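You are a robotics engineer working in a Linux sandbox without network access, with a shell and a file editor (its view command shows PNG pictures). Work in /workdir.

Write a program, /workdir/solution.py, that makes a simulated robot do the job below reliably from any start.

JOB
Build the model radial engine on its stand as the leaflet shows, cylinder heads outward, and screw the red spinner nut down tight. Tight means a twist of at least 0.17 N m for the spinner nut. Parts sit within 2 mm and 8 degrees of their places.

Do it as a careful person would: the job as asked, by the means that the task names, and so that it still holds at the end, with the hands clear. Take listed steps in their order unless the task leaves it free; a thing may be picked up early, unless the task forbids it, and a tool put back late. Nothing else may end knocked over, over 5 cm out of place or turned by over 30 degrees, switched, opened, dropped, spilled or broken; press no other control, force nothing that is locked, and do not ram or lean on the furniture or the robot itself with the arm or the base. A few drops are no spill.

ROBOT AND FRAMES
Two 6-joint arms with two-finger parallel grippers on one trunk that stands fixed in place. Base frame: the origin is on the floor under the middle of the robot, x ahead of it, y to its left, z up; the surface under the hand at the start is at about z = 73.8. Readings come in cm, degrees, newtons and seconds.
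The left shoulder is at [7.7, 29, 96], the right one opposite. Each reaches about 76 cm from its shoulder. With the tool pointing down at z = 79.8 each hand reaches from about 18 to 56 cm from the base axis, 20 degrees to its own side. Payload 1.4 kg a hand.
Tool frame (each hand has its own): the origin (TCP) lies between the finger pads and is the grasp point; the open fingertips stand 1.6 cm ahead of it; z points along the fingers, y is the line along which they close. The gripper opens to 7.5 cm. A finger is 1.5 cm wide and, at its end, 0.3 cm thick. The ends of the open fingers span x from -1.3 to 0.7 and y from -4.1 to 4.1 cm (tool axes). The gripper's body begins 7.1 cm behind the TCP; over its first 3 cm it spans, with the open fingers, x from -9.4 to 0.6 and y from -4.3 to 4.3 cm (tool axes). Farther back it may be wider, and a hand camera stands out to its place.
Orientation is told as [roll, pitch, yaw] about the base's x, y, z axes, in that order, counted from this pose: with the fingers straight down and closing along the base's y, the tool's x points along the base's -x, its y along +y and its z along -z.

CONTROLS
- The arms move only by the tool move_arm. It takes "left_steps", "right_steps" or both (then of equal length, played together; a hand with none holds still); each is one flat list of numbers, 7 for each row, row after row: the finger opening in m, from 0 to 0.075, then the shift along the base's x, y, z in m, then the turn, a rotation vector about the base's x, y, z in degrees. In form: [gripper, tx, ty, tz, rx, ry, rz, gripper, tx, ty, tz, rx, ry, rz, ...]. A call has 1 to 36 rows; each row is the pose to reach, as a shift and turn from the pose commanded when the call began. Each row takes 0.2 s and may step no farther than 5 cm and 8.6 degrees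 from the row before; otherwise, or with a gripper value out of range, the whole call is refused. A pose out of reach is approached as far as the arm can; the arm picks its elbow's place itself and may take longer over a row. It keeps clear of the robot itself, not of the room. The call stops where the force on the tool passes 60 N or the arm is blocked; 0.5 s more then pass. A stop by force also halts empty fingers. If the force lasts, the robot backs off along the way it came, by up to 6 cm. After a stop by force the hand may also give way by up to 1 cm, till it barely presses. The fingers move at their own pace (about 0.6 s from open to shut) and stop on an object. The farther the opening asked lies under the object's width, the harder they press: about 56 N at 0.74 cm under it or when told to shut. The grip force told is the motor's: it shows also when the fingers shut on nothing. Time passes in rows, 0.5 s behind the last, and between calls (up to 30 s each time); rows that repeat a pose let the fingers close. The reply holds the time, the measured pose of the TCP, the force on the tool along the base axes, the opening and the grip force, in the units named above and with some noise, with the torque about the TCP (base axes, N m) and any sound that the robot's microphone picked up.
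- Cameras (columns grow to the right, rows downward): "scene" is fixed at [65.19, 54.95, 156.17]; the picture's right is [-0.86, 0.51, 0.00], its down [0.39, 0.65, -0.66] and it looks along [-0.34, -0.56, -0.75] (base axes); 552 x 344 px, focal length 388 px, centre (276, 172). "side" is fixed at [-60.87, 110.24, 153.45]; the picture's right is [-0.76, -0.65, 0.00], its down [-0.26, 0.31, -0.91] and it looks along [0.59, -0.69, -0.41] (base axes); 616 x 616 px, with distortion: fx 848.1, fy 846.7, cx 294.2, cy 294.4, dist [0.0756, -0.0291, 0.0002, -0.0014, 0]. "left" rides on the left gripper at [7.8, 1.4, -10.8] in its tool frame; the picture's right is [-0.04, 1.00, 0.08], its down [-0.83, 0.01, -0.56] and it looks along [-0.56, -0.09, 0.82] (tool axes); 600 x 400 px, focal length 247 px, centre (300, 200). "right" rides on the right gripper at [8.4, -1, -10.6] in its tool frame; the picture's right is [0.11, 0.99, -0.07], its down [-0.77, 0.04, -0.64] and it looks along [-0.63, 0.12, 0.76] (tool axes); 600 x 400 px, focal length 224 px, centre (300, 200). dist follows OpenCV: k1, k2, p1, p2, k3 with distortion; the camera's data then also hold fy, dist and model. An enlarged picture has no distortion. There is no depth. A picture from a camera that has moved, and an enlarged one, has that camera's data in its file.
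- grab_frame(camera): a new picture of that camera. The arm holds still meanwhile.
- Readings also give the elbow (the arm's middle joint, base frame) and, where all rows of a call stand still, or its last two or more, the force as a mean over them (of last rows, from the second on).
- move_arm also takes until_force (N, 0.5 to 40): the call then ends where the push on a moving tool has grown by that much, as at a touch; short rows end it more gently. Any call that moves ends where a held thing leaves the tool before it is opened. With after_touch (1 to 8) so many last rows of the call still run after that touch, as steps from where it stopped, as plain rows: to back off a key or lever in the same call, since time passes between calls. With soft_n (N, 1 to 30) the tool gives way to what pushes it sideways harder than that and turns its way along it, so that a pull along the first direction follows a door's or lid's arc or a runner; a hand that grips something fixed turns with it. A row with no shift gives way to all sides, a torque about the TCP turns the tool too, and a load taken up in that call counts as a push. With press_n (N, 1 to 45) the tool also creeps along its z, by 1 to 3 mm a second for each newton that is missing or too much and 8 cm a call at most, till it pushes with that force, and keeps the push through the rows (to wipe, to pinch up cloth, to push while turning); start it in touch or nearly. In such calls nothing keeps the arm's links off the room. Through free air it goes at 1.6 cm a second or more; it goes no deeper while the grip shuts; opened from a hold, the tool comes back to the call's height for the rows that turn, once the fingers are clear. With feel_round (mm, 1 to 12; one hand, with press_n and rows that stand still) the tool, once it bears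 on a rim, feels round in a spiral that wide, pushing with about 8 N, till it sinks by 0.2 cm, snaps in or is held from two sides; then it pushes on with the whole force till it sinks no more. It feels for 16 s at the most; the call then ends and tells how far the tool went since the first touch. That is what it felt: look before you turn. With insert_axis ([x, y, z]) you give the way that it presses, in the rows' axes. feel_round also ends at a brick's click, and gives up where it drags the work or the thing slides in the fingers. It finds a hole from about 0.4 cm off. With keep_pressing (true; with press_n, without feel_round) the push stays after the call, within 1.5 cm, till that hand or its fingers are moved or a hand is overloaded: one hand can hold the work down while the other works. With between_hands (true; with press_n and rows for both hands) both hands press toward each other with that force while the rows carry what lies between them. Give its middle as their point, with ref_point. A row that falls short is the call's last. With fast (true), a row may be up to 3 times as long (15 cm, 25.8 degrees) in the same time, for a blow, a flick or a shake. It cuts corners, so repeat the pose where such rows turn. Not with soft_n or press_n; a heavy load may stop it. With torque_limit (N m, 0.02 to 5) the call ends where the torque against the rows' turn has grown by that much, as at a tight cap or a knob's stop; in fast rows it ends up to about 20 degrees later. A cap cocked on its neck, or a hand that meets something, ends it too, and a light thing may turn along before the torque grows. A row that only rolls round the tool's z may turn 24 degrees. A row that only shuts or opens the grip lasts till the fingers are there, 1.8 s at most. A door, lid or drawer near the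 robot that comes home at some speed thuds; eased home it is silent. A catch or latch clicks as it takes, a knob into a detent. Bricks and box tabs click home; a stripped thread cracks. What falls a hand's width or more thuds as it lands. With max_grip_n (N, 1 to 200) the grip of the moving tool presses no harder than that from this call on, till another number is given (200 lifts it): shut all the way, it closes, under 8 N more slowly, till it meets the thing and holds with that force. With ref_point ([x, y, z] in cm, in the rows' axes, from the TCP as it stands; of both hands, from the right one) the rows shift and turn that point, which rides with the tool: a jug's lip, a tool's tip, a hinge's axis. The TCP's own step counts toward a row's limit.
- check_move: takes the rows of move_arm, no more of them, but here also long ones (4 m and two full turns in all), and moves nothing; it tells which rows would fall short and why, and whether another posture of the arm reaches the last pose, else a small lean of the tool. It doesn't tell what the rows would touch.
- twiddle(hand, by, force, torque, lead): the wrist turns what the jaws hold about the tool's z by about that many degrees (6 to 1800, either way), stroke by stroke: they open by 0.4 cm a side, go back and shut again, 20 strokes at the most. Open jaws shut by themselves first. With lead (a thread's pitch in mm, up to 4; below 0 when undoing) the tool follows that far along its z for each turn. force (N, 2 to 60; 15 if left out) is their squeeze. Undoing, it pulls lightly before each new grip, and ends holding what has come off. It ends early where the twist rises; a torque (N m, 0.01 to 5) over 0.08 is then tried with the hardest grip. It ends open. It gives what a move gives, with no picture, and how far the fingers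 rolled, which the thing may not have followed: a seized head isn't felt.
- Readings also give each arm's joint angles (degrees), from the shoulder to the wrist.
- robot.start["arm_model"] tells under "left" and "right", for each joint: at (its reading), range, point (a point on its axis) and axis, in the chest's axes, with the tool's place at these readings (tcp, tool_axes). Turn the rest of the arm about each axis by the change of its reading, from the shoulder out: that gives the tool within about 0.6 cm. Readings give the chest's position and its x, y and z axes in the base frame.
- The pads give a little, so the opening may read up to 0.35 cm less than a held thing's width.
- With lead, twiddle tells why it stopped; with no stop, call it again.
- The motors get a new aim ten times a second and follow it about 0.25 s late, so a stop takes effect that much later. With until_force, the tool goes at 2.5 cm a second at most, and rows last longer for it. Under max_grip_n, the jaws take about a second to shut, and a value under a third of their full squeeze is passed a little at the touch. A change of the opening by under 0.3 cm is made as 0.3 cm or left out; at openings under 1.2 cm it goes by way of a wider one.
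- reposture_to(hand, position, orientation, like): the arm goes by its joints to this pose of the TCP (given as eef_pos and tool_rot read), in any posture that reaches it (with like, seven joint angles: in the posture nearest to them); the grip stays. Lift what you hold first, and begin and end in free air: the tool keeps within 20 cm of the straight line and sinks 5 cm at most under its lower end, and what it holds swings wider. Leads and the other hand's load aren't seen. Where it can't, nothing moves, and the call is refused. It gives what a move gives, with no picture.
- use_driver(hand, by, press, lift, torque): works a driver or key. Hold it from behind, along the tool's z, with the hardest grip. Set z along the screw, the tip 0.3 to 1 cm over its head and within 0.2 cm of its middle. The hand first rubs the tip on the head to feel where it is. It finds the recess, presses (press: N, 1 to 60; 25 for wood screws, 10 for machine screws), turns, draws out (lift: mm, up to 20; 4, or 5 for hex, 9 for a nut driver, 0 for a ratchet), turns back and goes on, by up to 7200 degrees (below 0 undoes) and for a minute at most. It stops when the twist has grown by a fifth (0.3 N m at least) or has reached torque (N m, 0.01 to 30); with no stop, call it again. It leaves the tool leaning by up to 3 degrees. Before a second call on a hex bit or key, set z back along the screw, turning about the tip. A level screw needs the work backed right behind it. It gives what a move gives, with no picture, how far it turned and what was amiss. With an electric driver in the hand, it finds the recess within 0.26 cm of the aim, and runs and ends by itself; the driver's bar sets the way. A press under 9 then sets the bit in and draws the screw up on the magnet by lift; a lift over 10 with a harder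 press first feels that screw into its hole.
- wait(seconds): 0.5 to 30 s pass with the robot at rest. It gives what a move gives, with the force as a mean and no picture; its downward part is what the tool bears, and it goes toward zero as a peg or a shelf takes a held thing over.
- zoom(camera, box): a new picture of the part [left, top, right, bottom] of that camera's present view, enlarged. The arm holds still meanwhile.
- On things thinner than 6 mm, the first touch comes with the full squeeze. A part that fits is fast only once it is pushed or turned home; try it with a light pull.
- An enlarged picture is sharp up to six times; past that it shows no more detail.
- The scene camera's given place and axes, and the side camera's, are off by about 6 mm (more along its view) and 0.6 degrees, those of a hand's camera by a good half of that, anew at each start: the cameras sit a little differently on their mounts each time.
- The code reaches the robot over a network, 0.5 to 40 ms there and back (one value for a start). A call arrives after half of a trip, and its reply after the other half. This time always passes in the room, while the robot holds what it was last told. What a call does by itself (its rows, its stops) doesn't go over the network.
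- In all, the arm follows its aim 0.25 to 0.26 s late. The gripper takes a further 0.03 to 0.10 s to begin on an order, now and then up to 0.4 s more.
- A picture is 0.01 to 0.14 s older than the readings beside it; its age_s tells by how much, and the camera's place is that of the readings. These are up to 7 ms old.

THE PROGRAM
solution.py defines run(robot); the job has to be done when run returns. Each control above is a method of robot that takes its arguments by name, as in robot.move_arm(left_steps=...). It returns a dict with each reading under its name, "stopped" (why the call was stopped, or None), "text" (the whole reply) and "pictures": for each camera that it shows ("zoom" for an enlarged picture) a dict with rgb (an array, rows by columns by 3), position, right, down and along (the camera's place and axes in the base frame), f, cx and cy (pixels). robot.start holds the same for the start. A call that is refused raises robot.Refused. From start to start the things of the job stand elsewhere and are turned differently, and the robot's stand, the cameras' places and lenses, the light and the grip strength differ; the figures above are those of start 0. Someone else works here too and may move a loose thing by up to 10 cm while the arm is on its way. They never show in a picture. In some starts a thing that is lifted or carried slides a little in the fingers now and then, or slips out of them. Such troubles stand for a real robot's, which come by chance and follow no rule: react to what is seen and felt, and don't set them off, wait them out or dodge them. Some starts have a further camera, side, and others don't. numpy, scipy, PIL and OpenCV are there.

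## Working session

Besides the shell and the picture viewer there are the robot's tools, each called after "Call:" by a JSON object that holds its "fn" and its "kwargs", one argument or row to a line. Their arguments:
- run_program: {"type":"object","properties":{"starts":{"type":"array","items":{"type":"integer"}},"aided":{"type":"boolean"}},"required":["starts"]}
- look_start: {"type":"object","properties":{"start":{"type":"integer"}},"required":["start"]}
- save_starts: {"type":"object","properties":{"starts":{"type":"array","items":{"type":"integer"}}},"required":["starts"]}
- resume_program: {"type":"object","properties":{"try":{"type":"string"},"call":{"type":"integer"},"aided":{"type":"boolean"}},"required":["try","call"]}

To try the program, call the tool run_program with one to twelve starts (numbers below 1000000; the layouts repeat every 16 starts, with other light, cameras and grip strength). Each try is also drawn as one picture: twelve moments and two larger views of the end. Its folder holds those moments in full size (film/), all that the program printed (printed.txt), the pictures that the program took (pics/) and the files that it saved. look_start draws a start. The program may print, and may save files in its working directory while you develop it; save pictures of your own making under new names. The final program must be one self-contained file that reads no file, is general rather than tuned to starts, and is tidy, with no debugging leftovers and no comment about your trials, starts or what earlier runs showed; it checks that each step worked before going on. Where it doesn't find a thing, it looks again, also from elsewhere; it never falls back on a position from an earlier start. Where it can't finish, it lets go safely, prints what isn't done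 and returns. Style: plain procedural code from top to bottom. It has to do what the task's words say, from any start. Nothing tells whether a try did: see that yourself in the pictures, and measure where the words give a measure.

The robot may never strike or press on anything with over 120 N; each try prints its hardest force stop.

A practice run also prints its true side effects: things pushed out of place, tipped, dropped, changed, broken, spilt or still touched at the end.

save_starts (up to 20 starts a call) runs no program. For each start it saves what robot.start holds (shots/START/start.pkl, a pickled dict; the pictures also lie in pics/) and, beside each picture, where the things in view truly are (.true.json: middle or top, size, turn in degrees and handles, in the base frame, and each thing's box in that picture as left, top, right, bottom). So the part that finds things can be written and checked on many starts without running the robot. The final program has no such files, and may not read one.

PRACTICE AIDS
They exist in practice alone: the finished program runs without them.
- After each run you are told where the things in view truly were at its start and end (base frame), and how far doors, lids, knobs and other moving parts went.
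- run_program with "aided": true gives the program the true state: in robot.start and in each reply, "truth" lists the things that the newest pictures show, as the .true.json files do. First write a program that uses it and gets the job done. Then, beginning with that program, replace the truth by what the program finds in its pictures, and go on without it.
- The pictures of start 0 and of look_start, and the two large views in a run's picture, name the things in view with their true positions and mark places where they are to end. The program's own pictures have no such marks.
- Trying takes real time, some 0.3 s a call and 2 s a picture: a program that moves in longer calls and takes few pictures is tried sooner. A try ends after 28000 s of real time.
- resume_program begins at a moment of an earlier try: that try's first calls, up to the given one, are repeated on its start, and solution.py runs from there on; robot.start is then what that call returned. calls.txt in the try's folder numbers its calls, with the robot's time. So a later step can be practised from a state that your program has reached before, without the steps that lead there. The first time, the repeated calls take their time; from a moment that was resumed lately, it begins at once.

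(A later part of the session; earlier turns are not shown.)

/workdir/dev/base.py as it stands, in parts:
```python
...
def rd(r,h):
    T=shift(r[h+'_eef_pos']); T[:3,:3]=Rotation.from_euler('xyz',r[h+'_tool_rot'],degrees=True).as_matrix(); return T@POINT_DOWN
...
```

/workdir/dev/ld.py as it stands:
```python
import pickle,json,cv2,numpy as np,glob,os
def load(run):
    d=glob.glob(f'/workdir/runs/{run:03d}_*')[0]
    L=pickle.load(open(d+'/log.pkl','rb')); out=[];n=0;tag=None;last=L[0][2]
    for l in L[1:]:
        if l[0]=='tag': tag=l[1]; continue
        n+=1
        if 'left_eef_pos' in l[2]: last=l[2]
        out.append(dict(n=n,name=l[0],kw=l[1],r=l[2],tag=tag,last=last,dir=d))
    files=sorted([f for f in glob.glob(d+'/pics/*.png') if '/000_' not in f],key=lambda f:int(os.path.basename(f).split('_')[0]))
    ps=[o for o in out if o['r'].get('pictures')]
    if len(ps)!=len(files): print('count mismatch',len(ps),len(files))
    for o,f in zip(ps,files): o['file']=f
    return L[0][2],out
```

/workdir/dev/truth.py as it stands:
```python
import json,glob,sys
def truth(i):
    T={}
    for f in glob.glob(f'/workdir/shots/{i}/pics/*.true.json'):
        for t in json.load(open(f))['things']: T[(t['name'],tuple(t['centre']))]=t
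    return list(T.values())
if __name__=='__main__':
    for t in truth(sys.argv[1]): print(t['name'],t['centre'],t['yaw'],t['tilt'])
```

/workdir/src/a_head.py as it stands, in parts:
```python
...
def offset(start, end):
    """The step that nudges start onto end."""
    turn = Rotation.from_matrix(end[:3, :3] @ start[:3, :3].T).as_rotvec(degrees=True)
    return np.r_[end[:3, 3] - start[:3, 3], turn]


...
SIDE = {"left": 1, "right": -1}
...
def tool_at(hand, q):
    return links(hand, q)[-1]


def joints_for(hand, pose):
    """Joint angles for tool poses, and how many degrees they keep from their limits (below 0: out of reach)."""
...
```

```bash
cd /workdir && for f in st fi pa pb pd kin; do echo "=== $f"; cat tmp/$f.py; done
```

```text
=== st
exec(open('/workdir/dev/base.py').read())
def build(R,zp,th,ch,rc,cc,H,sq,sd,r1,r2,pr,ph,a0,rb,zb,sqa):
    pins=[lathe([(0,0),(pr,0),(pr,ph-.3),(pr*.85,ph-.16),(pr*.55,ph-.05),(0,ph)],spin(2,a0+40*k)@shift(r,0,zp),16) for k in range(9) for r in(r1,r2)]
    return joined(lathe([(0,zp-th),(R,zp-th),(R,zp-ch),(R-ch,zp),(0,zp)],sides=96),lathe([(0,zp),(rc,zp),(rc,H-cc),(rc-cc,H),(0,H)],sides=72),
      lathe([(2.5,H),(sq*2**.5,H),(sq*2**.5,H-sd),(0,H-sd)],spin(2,45+sqa),4,filled=False),lathe([(0,0),(rb,0),(rb,zb),(0,zb)]),*pins)
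par=dict(R=9.7,zp=3.2,th=.55,ch=.08,rc=4.1,cc=.2,H=6,sq=1.46,sd=1.4,r1=5.2,r2=8.2,pr=.21,ph=.6,a0=0,rb=7.8,zb=.8,sqa=0)
if __name__=='__main__':
  sh=build(**par); ims=[]
  for n in (4,6,81,88):
    v=getview((6,n)); T=shift(42.1,-8.2,74.6)@spin(2,-93)
    t=time.time(); s,T=search(v,sh,[T],3,cell=.2)[0]; t1=time.time()
    r=fit([v],sh,T,stiffness(2,1 if n<10 else 5),slack=.4); print(s,r.support,r.seen,r.pose[:3,3],lean(r.pose),heading(r.pose),t1-t,time.time()-t1)
    ims.append(draw(v,[(sh,r.pose)],k=1.4,crop=(840,520)))
  mont(ims,2)
=== fi
exec(open('/workdir/dev/base.py').read())
def finger(xf,xt,b0,b1,b2,t0,t1,t2,zk,i1,i2,i0,z2,gap):
    r=np.array([[(x0, y0, z), (x1, y0, z), (x1, y1, z), (x0, y1 if z>z2 else t1+.3, z)] for x0, x1, y0, y1, z in [(b2,xt,i2,t2,z2),(b1,(xf*2+xt)/3,i1,t1,zk),(b0,xf,i0,t0,1.45),(b0+.25,xf-.15,i0+.02,t0-.08,1.6),(0,0,.1,.1,1.6)]])+(0,gap/2,0)
    return joined(loft(r),loft(r[:,::-1]*(1,-1,1)))
par=dict(xf=0.450,xt=0.467,b0=-0.823,b1=-2.784,b2=-6.5,t0=0.294,t1=0.662,t2=2.25,zk=-0.805,i1=0.076,i2=0.33,i0=0.000,z2=-4.7,gap=7.5)
s0,L=load(8); Z={int(os.path.basename(o['file'])[:3]):o for o in L if 'file' in o}
def loc(v,G): v.pose=inverse(G)@v.pose; return v
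V=lambda n:loc(getview((8,n)),rd(Z[n]['last'],'left'))
s4,L4=load(4)
groups=[[V(36),loc(getview((4,2)),rd(s4,'left'))],[loc(getview((4,4)),rd(s4,'right'))]]
s3,L3=load(3); groups.append([loc(getview((3,n)),rd(L3[3]['last'],'right')) for n in(3,7,8)])
for i in range(16):
    d=pickle.load(open(f'shots/{i}/start.pkl','rb'))
    for h in SIDE: groups.append([loc(getview(f'shots/{i}/pics/000_{h}.png'),rd(d,h))])
sh=finger(**par); obs=[]; B=stiffness(.3,.35)
for vs in groups:
    r=max([fit(vs,sh,T,B,slack=.15,expected=np.eye(4)) for _,T in search(vs[0],sh,[shift(unit(vs[0].pose[:3,3])*d) for d in np.arange(-1.2,1.3,.2)],1.)[:2]],key=lambda r:r.support)
    obs.append(Record(views=vs,pose=r.pose,belief=B,expected=np.eye(4),others=()))
par=fitparams(finger,par,[k for k in par if k not in('xf','i0','z2','gap')],obs,spreads=(3,2,1.5,1,1,.8))
E=np.array([offset(np.eye(4),o.pose) for o in obs]); print(E[:3],E[[7,8,4]],np.mean(E[3:],0),E[3:].std(0),sep='\n'); sh=finger(**par)
print(np.round([fit(o.views,sh,o.pose,o.belief,slack=.02).support for o in obs],2))
for n in (11,28,53):
    r=fit([V(n)],finger(**{**par,'gap':Z[n]['last']['left_finger_gap']}),obs[0].pose,B,slack=.1,expected=np.eye(4)); print(Z[n]['last']['left_finger_gap'],offset(np.eye(4),r.pose),r.support)
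=== pa
exec(open('/workdir/dev/base.py').read())
s0,L=load(6)
def views(name): return [(getview(o['file']),o) for o in L if o['name']=='zoom' and o['tag']['name']==name]
def go(name,build,par,fixed,yaws=(0,),reach=2.5,show=None,extra=(),minsup=.45,slack=.15,reps=2,spreads=(4,3,2,1.5,1,1,.8,.8)):
  for rep in range(reps):
    sh=build(**par); obs=[]
    for v,o in list(extra)+views(name):
        t=o['tag']; T=shift(*t['centre'][:2],74.6)@spin(2,t.get('yaw',0)); fixedcam=o['kw']['camera'][0]=='s'
        if not in_frame(v,project(v,T[:3,3]),20): continue
        B=stiffness(1,.7 if fixedcam else 3)
        r=max([fit([v],sh,P,B,slack=slack) for _,P in search(v,sh,[T@spin(2,a) for a in yaws],reach)[:2]],key=lambda r:r.support)
        if r.support>minsup*(.6 if rep==0 else 1): obs.append(Record(views=[v],pose=r.pose,belief=B,expected=shift(T[:3,3])@spin(2,heading(r.pose)),others=()))
    if rep==reps-1: print(name,len(obs))
    import io,contextlib
    with contextlib.redirect_stdout(io.StringIO() if rep<reps-1 else sys.stdout): par=fitparams(build,par,[k for k in par if k not in fixed],obs,spreads=spreads)
  sh=build(**par)
  print(np.round([fit(o.views,sh,o.pose,o.belief,slack=.02).support for o in obs],2))
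  return [draw(o.views[0],[(sh,o.pose)],crop=(300,330)) for o in obs if int(o.views[0].name[:3]) in show],obs
if __name__=='__main__':
  ims=[]
  disc=lambda R,h,r:joined(lathe([(r,0),(R,0),(R,h),(r,h),(r,0)]))
  dome=lambda R,h,r,h1,R1:joined(lathe([(r,0),(R,0),(R,h1),(R1,h),(r,h),(r,0)]))
  ims+=go('large brass gear',disc,dict(R=2.8,h=1.3,r=.51),['R'],show=[374])[0]
  ims+=go('small steel gear',disc,dict(R=1.6,h=1.1,r=.51),['R'],show=[501])[0]
  ims+=go('spacer',disc,dict(R=1.,h=1.,r=.51),['r'],show=[386])[0]
  ims+=go('gear cover',dome,dict(R=2.7,h=1.4,r=.51,h1=.8,R1=1.5),['R'],show=[58,489])[0]
  ims+=go('nose case',dome,dict(R=2,h=1.4,r=.51,h1=.8,R1=1.1),['R'],show=[64])[0]
  def ring(R,r,h,c,rs,s,hs):
    return joined(lathe([(R-.1,0),(R,0),(R,h-c),(R-c,h),(r+c,h),(r,h-c),(r,0),(r+.1,0)],filled=False,sides=72),*[box(r+.02,R-.06,-.62,.62,0,h,spin(2,20*k),drawn=False) for k in range(18)],
       *[lathe([(0,h),(s,h),(s,hs),(0,hs)],spin(2,20*k)@shift(rs,0,0),12) for k in range(18)])
  ims+=go('ignition ring',ring,dict(R=4,r=3.05,h=.8,c=.12,rs=3.5,s=.2,hs=1.04),['R'],yaws=range(0,20,3),show=[48,476])[0]
  crank=lambda a,h,r,z1,z2,rt,H:joined(box(-a,a,-a,a,0,h),lathe([(0,h),(r,h),(r,z1),(rt,z2)]),lathe([(rt,z2),(rt,H-.1),(rt-.08,H),(0,H)],sides=24))
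  ims+=go('model crankshaft',crank,dict(a=1.4,h=1.2,r=.47,z1=8.5,z2=8.8,rt=.3,H=9.8),['H'],show=[8,10,326],extra=[(getview((6,n)),dict(tag=views('model crankshaft')[0][1]['tag'],kw=dict(camera=c))) for n,c in((76,'s'),(78,'s'),(399,'l'),(402,'l'),(406,'l'),(396,'l'))])[0]
  nut=lambda R,h,r1,r2,r3,H:joined(lathe([(0,0),(R,0),(R,h),(r1,1.65),(r2,2.3),(r3,H),(0,H)]))
  ims+=go('nut_',nut,dict(R=1.33,h=.95,r1=1.12,r2=.72,r3=.15,H=2.8),[],show=[68,83,71],extra=[(getview(n),dict(tag=dict(centre=[23.6,-31.9]),kw=dict(camera=c))) for n,c in(((6,68),'s'),((8,83),'s'),((8,71),'r'),((8,75),'r'),((8,78),'r'),((8,81),'r'))])[0]
  mont(ims,5)
=== pb
import sys; sys.path.insert(0,'/workdir/tmp')
from pa import *
def pebble(x0,x1,y0,y1,z0,z1,r):
    ang=np.radians(np.add.outer([0,90,180,270],[0,30,60,90]).ravel()); 
    c=np.repeat([(x1-r,y1-r),(x0+r,y1-r),(x0+r,y0+r),(x1-r,y0+r)],4,0); d=np.c_[np.cos(ang),np.sin(ang)]
    rings=[np.c_[c+d*r*max(np.cos(a),.01),np.full(16,z+r*np.sin(a))] for z,A in((z0+r,(-90,-60,-30,0)),(z1-r,(0,30,60,90))) for a in np.radians(A)]
    return loft([rings[0]*0+rings[0].mean(0)]+rings+[rings[-1]*0+rings[-1].mean(0)])
def cyl(x0,x1,rf,za,r1,r2,xa,xb,pa,pb,ta,tb,c1,c2,xh,rh,rg,f0,f1,fw,fh,k0,k1,ky0,ky1,kz0,kz1,kr,px,py0,pz0,py1,pz1,pr,fine=1,N=48,ph=0):
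    A=shift(0,0,za)@spin(1,90)@spin(2,ph); xe=xb+5*pb+tb
    P=[lathe([(0,x0),(rf,x0),(rf,x1),(0,x1)],A),lathe([(0,xe),(rg,xe),(rh,xh),(0,xh)],A),box(f0,f1,-fw,fw,0,fh)]
    if fine:
        P+=[lathe([(0,x),(r,x),(r,x+t),(0,x+t)],A,N) for x,r,t in [(xa+pa*k,r1,ta) for k in range(13)]+[(xb+pb*k,r2,tb) for k in range(6)]]
        P+=[lathe([(c1,x1),(c1,xb)],A),lathe([(c2,xb),(c2,xe)],A)]
    else: P+=[lathe([(r1,xa),(r1,xb)],A),lathe([(0,xb),(r2,xb),(r2,xe),(0,xe)],A)]
    for s in(1,-1): P+=[pebble(k0,k1,*sorted((s*ky0,s*ky1)),kz0,kz1,kr),rod((px,s*py0,pz0),(1.9,s*py1,pz1),pr)]
    return joined(*P)
cp=dict(x0=-2.7,x1=-2.5,rf=1.15,za=1.45,r1=1.25,r2=1.4,xa=-2.37,xb=.57,pa=.23,pb=.24,ta=.09,tb=.09,c1=1.,c2=1.15,xh=2.35,rh=.9,rg=1.,f0=-2.4,f1=2.05,fw=.8,fh=.75,k0=1.8,k1=2.7,ky0=.33,ky1=1.1,kz0=2.1,kz1=3.,kr=.2,px=-2.6,py0=.3,pz0=2.75,py1=.7,pz1=2.9,pr=.07)
if __name__=='__main__':
  s4,L4=load(4); ex=[(getview((4,n)),dict(tag=dict(centre=[40.2,19.5],yaw=158),kw=dict(camera='l'))) for n in(7,10)]
  ims,obs=go('finned cylinder',lambda **k:cyl(fine=0,**k),cp,['x0','k1','pa','pb','ta','tb','c1','c2','kz1'],show=[],extra=ex,yaws=(-4,0,4))
  print([o.views[0].name[:3] for o in obs]); pickle.dump(obs,open('tmp/cobs.pkl','wb'))
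  def prop(R,h,r,x1,x2,x3,x4,x5,w0,w1,w2,w3,w4,w5,a0,a1,a2,a3,a4,t0,t1,t2,t3):
    a=np.arange(24)*np.pi/12
    rings=[carry(shift(x,0,h/2)@spin(0,tw*50),np.c_[0*a,w*np.cos(a),t*np.sin(a)]) for x,w,t,tw in((1.1,w0,t0,a0),(x1,w1,t1,a1),(x2,w2,t2,a2),(x3,w3,t3,a3),(x4,w4,.1,a4),(x5,w5,.05,a4),(x5,0,0,0))]
    return joined(lathe([(r,0),(R,0),(R,h),(r,h),(r,0)]),loft(rings),loft(carry(spin(2,180),rings)))
  pp=dict(R=1.4,h=1.3,r=.53,x1=3,x2=5.5,x3=8.3,x4=10.3,x5=11.1,w0=.65,w1=.8,w2=1.3,w3=1.15,w4=.72,w5=.2,a0=.5,a1=.5,a2=.4,a3=.3,a4=.2,t0=.45,t1=.35,t2=.22,t3=.15)
  for sg in(1,-1): ims+=go('prop',prop,{k:v*sg if k[0]=='a' else v for k,v in pp.items()},['R'],show=[76,402],yaws=range(70,82,2),reps=3)[0]
  mont(ims,4)
=== pd
import sys; sys.path.insert(0,'/workdir/tmp')
from pb import *
obs=pickle.load(open('tmp/cobs.pkl','rb'))
cp.update(x1=-2.490,rf=1.094,za=1.617,r1=1.230,r2=1.395,xa=-2.37,xb=0.611,pa=0.230,pb=0.240,xh=2.307,rh=0.903,rg=1.078,f0=-2.394,f1=1.993,fw=0.797,fh=0.746,k0=1.703,ky0=0.306,ky1=1.095,kz0=1.914,kr=0.223,py0=0.298,pz0=2.894,py1=0.708,pz1=2.965)
# fin phase from the brightness along the barrel's top
for o in obs:
    v=o.views[0]
    if v.name[:3] in('351','342','046'):
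        x=np.arange(-2.8,2.2,.01); d=carry(inverse(o.pose),v.pose[:3,3])-[0,0,1.6]; d=unit(d*[0,1,1]+[0,8*np.sign(d[1]),0]*(v.name[:3]!='046')if v.name[:3]!='046' else d*[0,1,1])
        g=sample(v.rgb.astype('f'),project(v,carry(o.pose,np.c_[x,0*x,0*x+1.6]+np.where(x>.55,1.4,1.23)[:,None]*d))[None])[0].mean(1)
        from scipy.signal import find_peaks
        dg=np.gradient(ndimage.gaussian_filter1d(g,1.5)); print(v.name,x[find_peaks(dg,height=.7,distance=12)[0]].round(2),x[find_peaks(-dg,height=.7,distance=12)[0]].round(2))
gear=lambda N,H:(lambda R,Rr,w,r,h=H:joined(loft([carry(shift(0,0,z),np.c_[rad*np.cos(a),rad*np.sin(a),0*a]) for a in [np.add.outer(np.arange(N),[-w,-w+.01,w-.01,w]).ravel()*2*np.pi/N] for rad,z in((r,0),(np.tile([Rr,R,R,Rr],N),0),(np.tile([Rr,R,R,Rr],N),h),(r,h),(r,0))],filled=False),lathe([(Rr,0),(Rr,h)],drawn=False)))
ims=go('large brass gear',gear(44,1.3),dict(R=2.815,Rr=2.73,w=.27,r=.52,h=1.3),['R'],show=[374],yaws=range(0,8),slack=.06,spreads=(2,1.5,1,1,.8))[0]
ims+=go('small steel gear',gear(26,1.1),dict(R=1.61,Rr=1.53,w=.27,r=.52,h=1.1),['R'],show=[501],yaws=range(0,14,1),slack=.06,spreads=(2,1.5,1,1,.8))[0]
def ring(R,r,h,c,rs,s,hs):
    return joined(lathe([(r,0),(R,0),(R,h-c),(R-c,h),(r+c,h),(r,h-c),(r,0),(R,0)],filled=False,sides=72),*[box(r+.03,R-.09,-.62,.62,0,h-.1,spin(2,20*k),drawn=False) for k in range(18)],
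       *[lathe([(0,h),(s,h),(s,hs),(0,hs)],spin(2,20*k)@shift(rs,0,0),12) for k in range(18)])
ims+=go('ignition ring',ring,dict(R=4,r=3.0,h=.82,c=.14,rs=3.5,s=.19,hs=1.05),['R'],yaws=range(0,20,3),show=[476],slack=.08,spreads=(2,1.5,1,1,.8))[0]
mont(ims,3)
=== kin
exec(open('/workdir/dev/base.py').read())
from scipy.optimize import least_squares
D=[d for d in pickle.load(open('tmp/kin.pkl','rb')) if d[4]>.8]
s0,L=load(6)
def rd(r,h):
    T=shift(r[h+'_eef_pos']); T[:3,:3]=Rotation.from_euler('xyz',r[h+'_tool_rot'],degrees=True).as_matrix(); return T@POINT_DOWN
lag=[]
for d in D:
    r=L[d[6]-1]['last']; lag.append(joints_for(d[0],r['aim'])[0]-d[1])
T0=shift(42.1,-8.2,74.6)@spin(2,-93)
def res(x,mode):
    out=[]
    for d,lg in zip(D,lag):
        h,q,G,Gt,_,C,_=d; y=x[5+24*(h=='right'):][:24]
        Ct=inverse(T0)@Gt@inverse(G)@C; Ct[:3,3]*=1+x[4]/100; Ct=nudged(T0,np.r_[x[:3],0,0,x[3]])@Ct
        Ls=links(h,q); m=np.array([length((Ls[3][:3,3]-Ls[0][:3,3])[:2]),length((Ls[3][:3,3]-Ls[1][:3,3])[:2]),(Ls[3][:3,3]-Ls[2][:3,3])[:2]@unit(Ls[2][:2,3]-Ls[0][:2,3])*3])/30
        dq=y[:6]+(mode>0)*np.r_[0,y[12:15]*m,0,0]+(mode>1)*y[18:24]*np.tanh(lg/.1)
        Cp=tool_at(h,q+dq)@inverse(G)@C@nudged(np.eye(4),y[6:12])
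        K=inverse(C)@G
        out.append(offset(Cp@K,Ct@K)*[1,1,1,.3,.3,.3])
    return np.r_[np.ravel(out),x*.003,x[:3]*.5]
for mode in range(3):
    r=least_squares(res,np.zeros(53),args=(mode,)); e=r.fun[:6*len(D)].reshape(-1,6)/[1,1,1,.3,.3,.3]
    print(mode,e.std(0),r.x[:5]); print(r.x[5:].reshape(2,-1).round(2))
# friction
for h in SIDE:
    M=[o for o in L if o['name']=='move_arm' and h+'_steps' in o['kw']][:(23 if h=='left' else 64)]
    lg=np.array([joints_for(h,o['r']['aim'])[0]-np.delete(o['r'][h+'_joint angles'],2) for o in M])
    dq=np.diff([np.delete(o['r'][h+'_joint angles'],2) for o in M],axis=0); lg=lg[1:]
    for j in range(6):
        print(h,j,[ (round(lg[s][m,j].mean(),2).item(),round(lg[s][m,j].std(),2).item()) for s in (slice(0,22),slice(23,None)) for m in (dq[s][:,j]>.25,dq[s][:,j]<-.25) if m.any()])
```

View /workdir/start0/pics/000_scene.png

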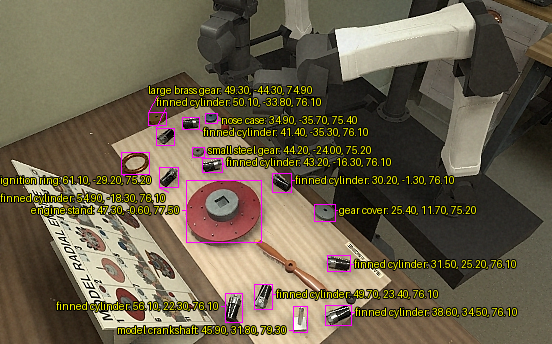

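```bash
cd /workdir && cat dev/mont.py dev/mz.py; rm -f tmp/m.png; python dev/mont.py tmp/m.png 3 1.2 shots/{0,1,2,3,4,5,6,7,8}/pics/000_scene.png; python - <<'E'
import sys; sys.path.insert(0,'dev')
from truth import truth
ab={'finned cylinder':'cy'}
for i in range(16):
    print(i,' | '.join(f"{t['name'].split()[-1][:4] if 'gear' not in t['name'] else t['name'].split()[1][:4]} {t['centre'][0]:.0f},{t['centre'][1]:.0f},{t['centre'][2]:.1f}"+(f" y{t['yaw']}" if 'cyl' in t['name'] or 'stand' in t['name'] else '')+(f" T{t['tilt']}" if t['tilt']>2 else '') for t in sorted(truth(i),key=lambda t:t['name'])))
E
```

```text
#!/usr/bin/env python3
# usage: mont.py out cols scale [rot] files...
import sys,cv2,numpy as np,os
out,cols,sc=sys.argv[1],int(sys.argv[2]),float(sys.argv[3]); fs=sys.argv[4:]
rot=fs[0]=='rot'
if rot: fs=fs[1:]
ims=[]
for f in fs:
    im=cv2.imread(f)
    if rot: im=im[::-1,::-1].copy()
    im=cv2.resize(im,(int(600*sc),int(400*sc)),interpolation=cv2.INTER_AREA if sc<1 else cv2.INTER_CUBIC)
    cv2.putText(im,os.path.basename(f)[:-4],(3,12),0,0.4,(0,255,255),1)
    ims.append(im)
while len(ims)%cols: ims.append(ims[0]*0)
cv2.imwrite(out,np.vstack([np.hstack(ims[i:i+cols]) for i in range(0,len(ims),cols)]))
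#!/usr/bin/env python3
# usage: mz.py run cols cellpx n1 n2 ...  (centre square crops)
import sys,cv2,numpy as np,glob
run,cols,px=int(sys.argv[1]),int(sys.argv[2]),int(sys.argv[3])
ims=[]
for n in sys.argv[4:]:
    im=cv2.imread(glob.glob(f'/workdir/runs/{run:03d}_*/pics/{int(n):03d}_*.png')[0]); H,W=im.shape[:2]
    im=cv2.resize(im[:,(W-H)//2:(W+H)//2],(px,px),interpolation=cv2.INTER_AREA if px<H else cv2.INTER_CUBIC)
    im=(255*(im/255.)**.75).astype('uint8')
    cv2.putText(im,n,(3,12),0,0.4,(0,255,255),1); ims.append(im)
while len(ims)%cols: ims.append(ims[0]*0)
cv2.imwrite('/workdir/tmp/m.png',np.vstack([np.hstack(ims[i:i+cols]) for i in range(0,len(ims),cols)]))
0 stan 47,-1,77.5 y-83.0 | cyli 41,-35,76.1 y159.0 | cyli 55,-18,76.1 y-152.0 | cyli 43,-16,76.1 y165.0 | cyli 32,25,76.1 y-41.0 | cyli 30,-1,76.1 y-71.0 | cyli 50,23,76.1 y39.0 | cyli 39,34,76.1 y-8.0 | cyli 50,-34,76.1 y26.0 | cyli 56,22,76.1 y-132.0 | cove 25,12,75.2 T17 | ring 61,-29,75.2 | bras 49,-44,74.9 T12 | cran 46,32,79.3 | case 35,-36,75.4 | stee 44,-24,75.2
1 stan 42,-10,78.3 y-88.0 | cyli 34,-39,76.7 y-88.0 | cyli 27,-23,76.7 y-51.0 | cyli 30,13,76.7 y-96.0 | cyli 35,21,76.7 y-97.0 | cyli 27,-11,76.7 y-65.0 | cyli 52,17,76.7 y164.0 | cyli 54,3,76.7 y74.0 | cyli 46,-45,76.7 y-163.0 | cyli 25,9,76.3 y-160.0 T12 | cove 25,1,75.6 T12 | ring 40,-28,75.7 | bras 24,-33,75.8 | cran 50,23,80.3 | case 37,-44,75.9 | stee 24,-39,75.7
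2 stan 42,-8,77.6 y-93.0 | cyli 44,-46,76.1 y150.0 | cyli 28,-19,76.1 y63.0 | cyli 51,28,76.1 y173.0 | cyli 40,20,76.1 y158.0 | cyli 22,-21,76.1 y-50.0 | cyli 54,12,76.1 y-94.0 | cyli 35,13,76.1 y-112.0 | cyli 45,-35,76.1 y-77.0 | cyli 26,-8,76.1 y10.0 | cove 32,-41,75.3 | ring 37,-30,75.1 | bras 30,2,75.3 | cran 56,22,79.5 | case 30,-26,75.3 | stee 21,-40,75.2
3 stan 46,-21,78.4 y-167.0 | cyli 52,-46,76.9 y-12.0 | cyli 42,0,76.9 y178.0 | cyli 34,-3,76.9 y-139.0 | cyli 45,14,76.9 y119.0 | cyli 23,-40,76.6 y175.0 T17 | cyli 58,6,76.9 y-42.0 | cyli 61,-1,76.9 y-128.0 | cyli 45,-52,76.9 y139.0 | cyli 39,18,76.9 y138.0 | cove 33,-49,76.1 | ring 50,-38,75.9 | bras 41,8,76.0 | cran 59,16,80.4 | case 35,-34,76.1 | stee 39,-39,75.9
4 stan 45,3,77.0 y-76.0 | cyli 53,-23,75.5 y141.0 | cyli 27,-17,74.7 y-95.0 | cyli 30,9,75.5 y166.0 | cyli 29,29,75.5 y55.0 | cyli 51,-9,75.5 y-103.0 | cyli 46,28,75.5 y-134.0 | cyli 30,21,75.5 y103.0 | cyli 38,-32,75.5 y-89.0 | cyli 48,16,75.5 y105.0 | cove 22,19,74.4 T12 | ring 45,-20,74.6 | bras 46,-31,74.7 | cran 41,33,78.9 | case 32,-34,74.7 | stee 49,-38,73.7
5 stan 56,-10,77.0 y166.0 | cyli 62,-40,75.5 y-79.0 | cyli 35,-16,75.1 y-133.0 T16 | cyli 40,-10,75.5 y173.0 | cyli 48,19,75.5 y64.0 | cyli 38,3,75.5 y91.0 | cyli 61,14,75.5 y-168.0 | cyli 68,27,75.5 y-177.0 | cyli 43,-27,75.5 y57.0 | cyli 40,18,75.5 y68.0 | cove 41,25,74.6 | ring 52,-28,74.5 | bras 37,-31,74.6 | cran 62,21,78.9 | case 40,-48,73.8 | stee 40,-40,74.5
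6 stan 56,-0,77.9 y-88.0 | cyli 65,-27,76.4 y77.0 | cyli 42,5,76.4 y5.0 | cyli 40,-2,76.4 y172.0 | cyli 47,28,76.4 y116.0 | cyli 34,-21,76.0 y-179.0 T16 | cyli 63,26,76.4 y168.0 | cyli 41,10,76.4 y-167.0 | cyli 61,-38,76.4 y-3.0 | cyli 55,14,76.4 y-151.0 | cove 36,19,75.2 T11 | ring 49,-18,75.3 | bras 52,-31,75.5 | cran 64,31,79.9 | case 41,-32,75.5 | stee 42,-25,75.4
7 stan 41,-5,77.8 y-86.0 | cyli 55,-37,76.2 y70.0 | cyli 32,-18,76.2 y18.0 | cyli 28,-1,76.2 y-18.0 | cyli 33,21,76.2 y104.0 | cyli 50,-17,76.2 y117.0 | cyli 45,20,76.2 y-107.0 | cyli 53,20,76.2 y123.0 | cyli 44,-39,76.2 y-175.0 | cyli 25,23,76.2 y-95.0 | cove 23,-10,75.2 T14 | ring 42,-25,75.2 | bras 35,-38,75.4 | cran 47,27,79.7 | case 50,-24,75.4 | stee 35,-30,75.3
8 stan 47,-5,77.0 y-61.0 | cyli 58,-22,75.4 y108.0 | cyli 34,-4,75.4 y103.0 | cyli 28,28,75.4 y-155.0 | cyli 31,23,75.4 y-167.0 | cyli 60,-16,75.4 y-177.0 | cyli 47,24,75.4 y-60.0 | cyli 50,37,75.4 y-153.0 | cyli 63,-32,75.4 y-71.0 | cyli 26,14,75.4 y-114.0 | cove 34,35,74.6 | ring 49,-23,74.5 | bras 50,-34,74.6 | cran 45,32,78.9 | case 38,-30,74.6 | stee 38,-37,74.5
9 stan 51,-21,77.0 y-92.0 | cyli 56,-42,75.6 y-142.0 | cyli 35,-16,75.6 y134.0 | cyli 37,8,75.6 y122.0 | cyli 45,8,75.6 y15.0 | cyli 47,-37,75.6 y-150.0 | cyli 56,1,75.6 y-106.0 | cyli 65,12,75.6 y-129.0 | cyli 57,-46,75.6 y-138.0 | cyli 32,-9,75.2 y-168.0 T15 | cove 38,-41,74.8 | ring 58,-57,74.5 T11 | bras 39,17,74.7 | cran 58,14,78.8 | case 33,-35,74.8 | stee 32,-44,74.6
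10 stan 49,-2,78.0 y-103.0 | cyli 56,-21,76.6 y-168.0 | cyli 36,20,76.6 y169.0 | cyli 38,32,76.6 y-137.0 | cyli 43,28,76.6 y46.0 | cyli 35,-11,76.6 y-43.0 | cyli 57,23,76.6 y81.0 | cyli 63,25,76.6 y-87.0 | cyli 37,-33,76.6 y137.0 | cyli 32,27,75.5 y-118.0 T105 | cove 35,8,75.8 | ring 45,-25,75.6 | bras 55,-32,75.7 | cran 58,29,80.0 | case 32,-26,75.8 | stee 46,-41,74.7
11 stan 57,2,77.2 y-75.0 | cyli 50,-33,75.7 y42.0 | cyli 57,-11,75.7 y160.0 | cyli 46,20,75.7 y142.0 | cyli 49,31,75.7 y-165.0 | cyli 41,-4,75.7 y23.0 | cyli 65,27,75.7 y133.0 | cyli 39,11,75.7 y117.0 | cyli 64,-20,75.7 y133.0 | cyli 44,10,75.7 y-172.0 | cove 39,-18,75.0 | ring 61,-35,74.8 | bras 39,28,74.9 | cran 61,39,79.0 | case 49,-25,75.0 | stee 43,-28,74.8
12 stan 47,1,78.9 y-76.0 | cyli 38,-23,77.3 y-109.0 | cyli 31,-17,77.0 y141.0 T15 | cyli 34,6,77.3 y-47.0 | cyli 41,27,77.3 y154.0 | cyli 33,-27,77.3 y-32.0 | cyli 56,27,77.3 y-65.0 | cyli 31,21,77.1 y-36.0 T15 | cyli 48,-30,77.3 y82.0 | cyli 53,21,77.3 y93.0 | cove 38,-32,76.5 | ring 51,-16,76.4 | bras 36,18,76.5 | cran 55,34,80.8 | case 58,-34,76.5 | stee 49,-39,75.5
13 stan 49,-11,78.3 y12.0 | cyli 39,-51,76.7 y78.0 | cyli 33,-23,76.7 y147.0 | cyli 44,25,76.7 y-162.0 | cyli 38,16,76.7 y69.0 | cyli 32,-31,76.7 y9.0 | cyli 53,13,76.7 y-30.0 | cyli 33,-9,76.7 y132.0 | cyli 50,-49,76.7 y164.0 | cyli 49,8,76.7 y-70.0 | cove 39,-43,75.9 | ring 40,-35,75.7 | bras 28,0,75.9 | cran 49,20,80.3 | case 26,-38,75.9 | stee 30,-46,75.8
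14 stan 39,-4,78.3 y-110.0 | cyli 46,-46,76.0 y-144.0 | cyli 22,-15,76.9 y-169.0 | cyli 26,-1,76.9 y18.0 | cyli 32,27,76.9 y-25.0 | cyli 44,-16,76.9 y38.0 | cyli 47,21,76.9 y-15.0 | cyli 21,10,76.6 y-11.0 T17 | cyli 30,-39,76.9 y-141.0 | cyli 44,16,76.9 y161.0 | cove 23,-35,76.1 | ring 40,-26,76.0 | bras 24,30,76.1 | cran 50,28,80.1 | case 20,-28,76.1 | stee 31,-33,76.0
15 stan 52,2,77.4 y-71.0 | cyli 66,-20,75.9 y149.0 | cyli 40,-9,75.9 y-24.0 | cyli 49,42,75.1 y-19.0 | cyli 43,29,75.9 y77.0 | cyli 64,-11,75.9 y-38.0 | cyli 56,30,75.9 y170.0 | cyli 61,38,75.9 y146.0 | cyli 66,-40,74.9 y-7.0 T75 | cyli 60,22,75.9 y47.0 | cove 36,27,75.2 | ring 54,-20,75.0 | bras 58,-28,75.1 | cran 57,35,79.2 | case 40,-20,75.2 | stee 48,-33,75.0
```

View /workdir/tmp/m.png

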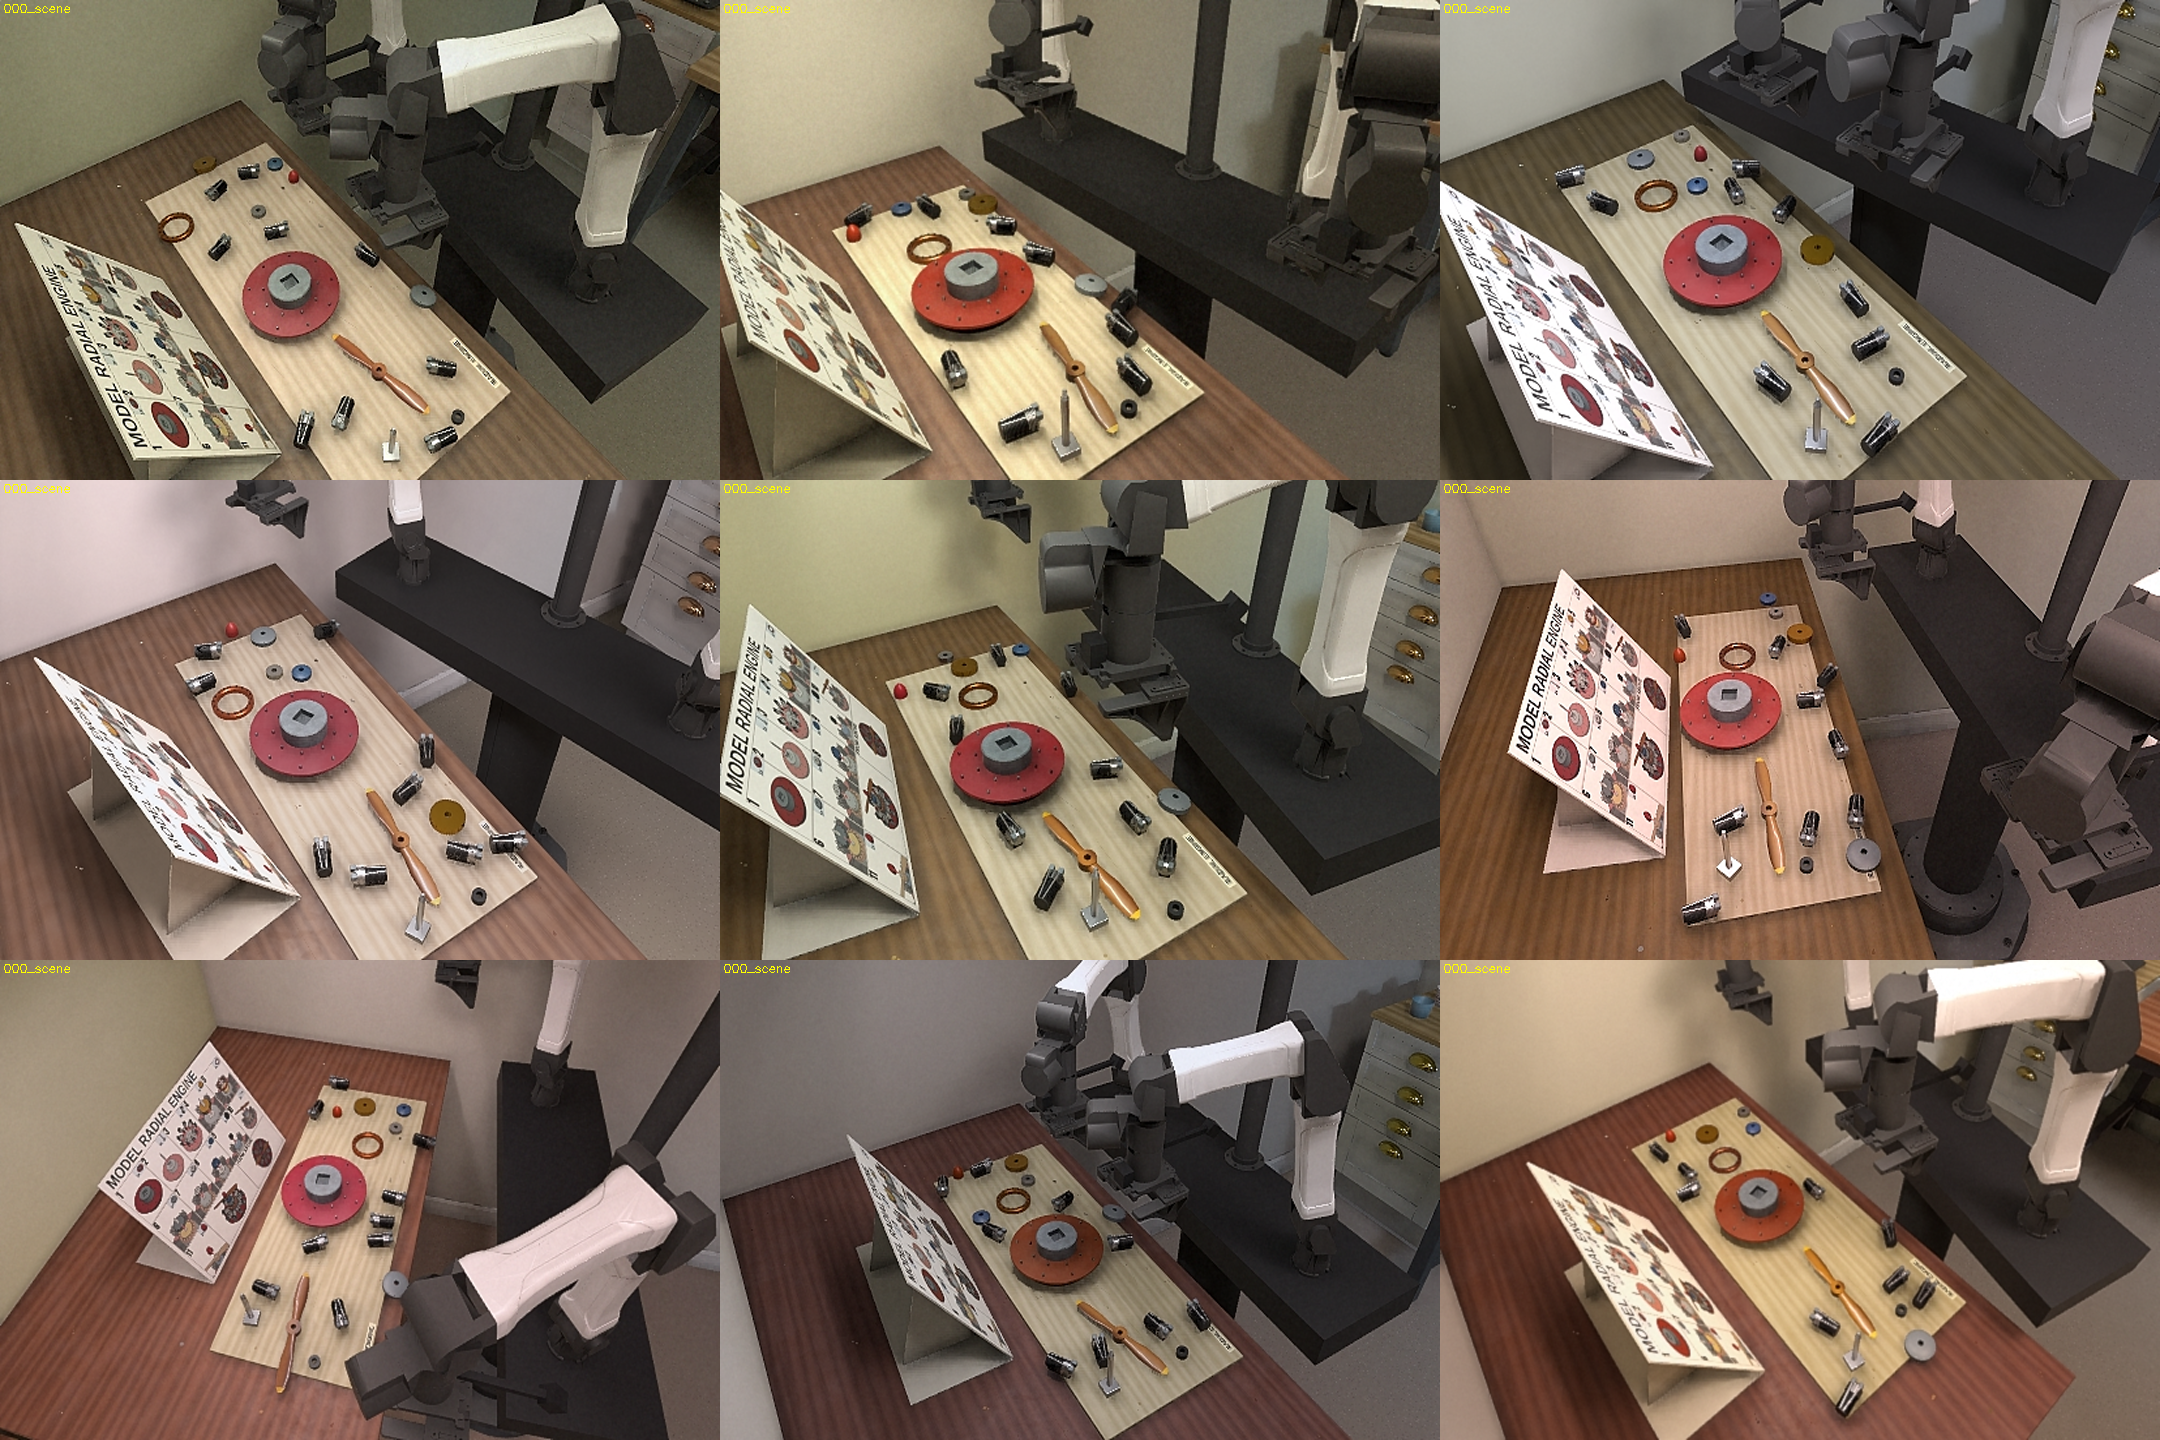

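```bash
cd /workdir && cat > tmp/kp.py <<'E'
exec(open('/workdir/dev/base.py').read())
s0,L=load(6)
print({k:v for k,v in L[30]['last'].items() if k not in('text','pictures','truth','aim')})
def jac(h,q):
    T=tool_at(h,q); return np.array([offset(T,tool_at(h,q+e*.01))*100 for e in np.eye(6)]).T
for h in SIDE:
    M=[o for o in L if o['name']=='move_arm' and h+'_steps' in o['kw']][:(23 if h=='left' else 64)]
    X=[];Y=[];JI=[]
    for o in M:
        r=o['r']; q=joints_for(h,rd(r,h))[0]; c=joints_for(h,r['aim'])[0]; J=jac(h,q)
        X.append(c-q); Y.append(J[:3].T@r[h+'_wrist_force']*.573+J[3:].T@r[h+'_torque'])
        B=np.eye(6); B[3:,3:]=r['aim'][:3,:3]; JI.append(np.linalg.inv(J)@B)
    X,Y,JI=map(np.array,(X,Y,JI))
    from scipy.optimize import least_squares
    f=lambda p:((X+JI@p[6:12])*p[:6]+p[12:]-Y)
    r=least_squares(lambda p:(f(p)/[.3,.3,.3,.15,.1,.05]).ravel(),np.r_[np.ones(6),np.zeros(12)])
    print(h,'kp',r.x[:6]*57.3,'aim err',r.x[6:12],'bias',r.x[12:],'res',f(r.x).std(0),Y.std(0))
print([o['r']['pictures'] for o in L if o['name']=='zoom'][40])
E
python tmp/kp.py
```

```text
{'stopped': None, 't': 4.5, 'left_eef_pos': [25.37, 40.21, 99.93], 'left_tool_rot': [1.0, -0.3, 0.3], 'left_wrist_force': [2.6, 0.4, 0.6], 'left_torque': [0.08, -0.06, 0.03], 'left_finger_gap': 7.5, 'left_grip_force': 0.0, 'left_joint angles': [-22.8, -3.5, 0.0, 103.5, 79.3, 90.8, -22.6], 'left_elbow': [6.38, 30.19, 122.4], 'right_eef_pos': [25.38, -40.37, 99.9], 'right_tool_rot': [-0.8, -0.3, -0.2], 'right_wrist_force': [1.9, 0.0, 0.9], 'right_torque': [-0.11, 0.01, -0.04], 'right_finger_gap': 7.5, 'right_grip_force': 0.0, 'right_joint angles': [-23.2, -3.2, 0.0, 103.3, 79.3, 90.6, -23.0], 'right_elbow': [6.5, -30.2, 122.4], "right joints allow a turn about the tool's z of":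 [150.0, -100.0], 'chest position': [-0.01, -0.01, 95.99], 'chest axes': [[1.0, 0.0, 0.0], [0.0, 1.0, 0.0], [0.0, 0.0, 1.0]]}
left kp [ -1.878  34.653 -72.386  70.318  -1.588  -3.884] aim err [ 0.849 -0.225 -0.485  0.322 -0.329 -0.421] bias [-0.007 -1.122 -3.198 -0.329 -0.01   0.075] res [0.519 0.744 1.325 1.259 0.131 0.211] [0.519 1.037 2.166 1.756 0.132 0.214]
right kp [-25.872  22.928 -72.589  53.67   -0.116  -5.203] aim err [ 0.599 -0.063  0.263  0.007 -0.105  0.858] bias [-0.275 -0.112 -2.411 -0.659  0.024  0.037] res [0.312 0.484 0.917 0.79  0.114 0.1  ] [0.328 0.601 1.377 1.026 0.114 0.106]
{'zoom': {'position': array([43.84, -0.17, 99.26]), 'right': array([ 0.702, -0.617,  0.357]), 'down': array([-0.696, -0.488,  0.527]), 'along': array([-0.151, -0.618, -0.772]), 'f': 438.7, 'cx': 379.7, 'cy': 325.5, 'age_s': 0.137}}
```

Call:
{"fn": "save_starts", "kwargs": {
  "starts": [16,26,31]
}}

```text
shots/16: start.pkl, pics/000_scene.true.json, pics/000_right.true.json, pics/000_left.true.json, pics/000_side.true.json
shots/26: start.pkl, pics/000_scene.true.json, pics/000_right.true.json, pics/000_left.true.json, pics/000_side.true.json
shots/31: start.pkl, pics/000_scene.true.json, pics/000_right.true.json, pics/000_left.true.json, pics/000_side.true.json
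```

```bash
cd /workdir && python - <<'E'
import sys; sys.path.insert(0,'dev')
from truth import truth
for i in (0,16,10,26,15,31):
    print(i,[t['size'] for t in truth(i) if 'stand' in t['name']],' | '.join(f"{t['name'].split()[-1][:4] if 'gear' not in t['name'] else t['name'].split()[1][:4]} {t['centre'][0]:.0f},{t['centre'][1]:.0f}"+(f" y{t['yaw']:.0f}" if 'cyl' in t['name'] or 'stand' in t['name'] else '')+(f" T{t['tilt']}" if t['tilt']>2 else '') for t in sorted(truth(i),key=lambda t:t['name'])))
E
```

```text
0 [[18.3, 18.3, 5.7]] stan 47,-1 y-83 | cyli 41,-35 y159 | cyli 55,-18 y-152 | cyli 43,-16 y165 | cyli 32,25 y-41 | cyli 30,-1 y-71 | cyli 50,23 y39 | cyli 39,34 y-8 | cyli 50,-34 y26 | cyli 56,22 y-132 | cove 25,12 T17 | ring 61,-29 | bras 49,-44 T12 | cran 46,32 | case 35,-36 | stee 44,-24
16 [[18.3, 18.3, 5.7]] stan 47,-1 y-83 | cyli 41,-35 y159 | cyli 55,-18 y-152 | cyli 43,-16 y165 | cyli 32,25 y-41 | cyli 30,-1 y-71 | cyli 50,23 y39 | cyli 39,34 y-8 | cyli 50,-34 y26 | cyli 56,22 y-132 | cove 25,12 T17 | ring 61,-29 | bras 49,-44 T12 | cran 46,32 | case 35,-36 | stee 44,-24
10 [[19.4, 19.4, 6.0]] stan 49,-2 y-103 | cyli 56,-21 y-168 | cyli 36,20 y169 | cyli 38,32 y-137 | cyli 43,28 y46 | cyli 35,-11 y-43 | cyli 57,23 y81 | cyli 63,25 y-87 | cyli 37,-33 y137 | cyli 32,27 y-118 T105 | cove 35,8 | ring 45,-25 | bras 55,-32 | cran 58,29 | case 32,-26 | stee 46,-41
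26 [[19.4, 19.4, 6.0]] stan 49,-2 y-103 | cyli 56,-21 y-168 | cyli 36,20 y169 | cyli 38,32 y-137 | cyli 43,28 y46 | cyli 35,-11 y-43 | cyli 57,23 y81 | cyli 63,25 y-87 | cyli 37,-33 y137 | cyli 32,27 y-112 T105 | cove 35,8 | ring 45,-25 | bras 55,-32 | cran 58,29 | case 32,-26 | stee 46,-41
15 [[18.7, 18.7, 5.8]] stan 52,2 y-71 | cyli 66,-20 y149 | cyli 40,-9 y-24 | cyli 49,42 y-19 | cyli 43,29 y77 | cyli 64,-11 y-38 | cyli 56,30 y170 | cyli 61,38 y146 | cyli 66,-40 y-7 T75 | cyli 60,22 y47 | cove 36,27 | ring 54,-20 | bras 58,-28 | cran 57,35 | case 40,-20 | stee 48,-33
31 [[18.7, 18.7, 5.8]] stan 52,2 y-71 | cyli 66,-20 y149 | cyli 40,-9 y-24 | cyli 49,42 y-19 | cyli 43,29 y77 | cyli 64,-11 y-38 | cyli 56,30 y170 | cyli 61,38 y146 | cyli 67,-41 y-17 T104 | cyli 60,22 y47 | cove 36,27 | ring 54,-20 | bras 58,-28 | cran 57,35 | case 40,-20 | stee 48,-33
```

```bash
cd /workdir && rm -f tmp/m.png; python dev/mont.py tmp/m.png 3 1 rot shots/{0,5,9}/pics/000_left.png shots/{0,5,9}/pics/000_right.png
```

```text
(no output)
```

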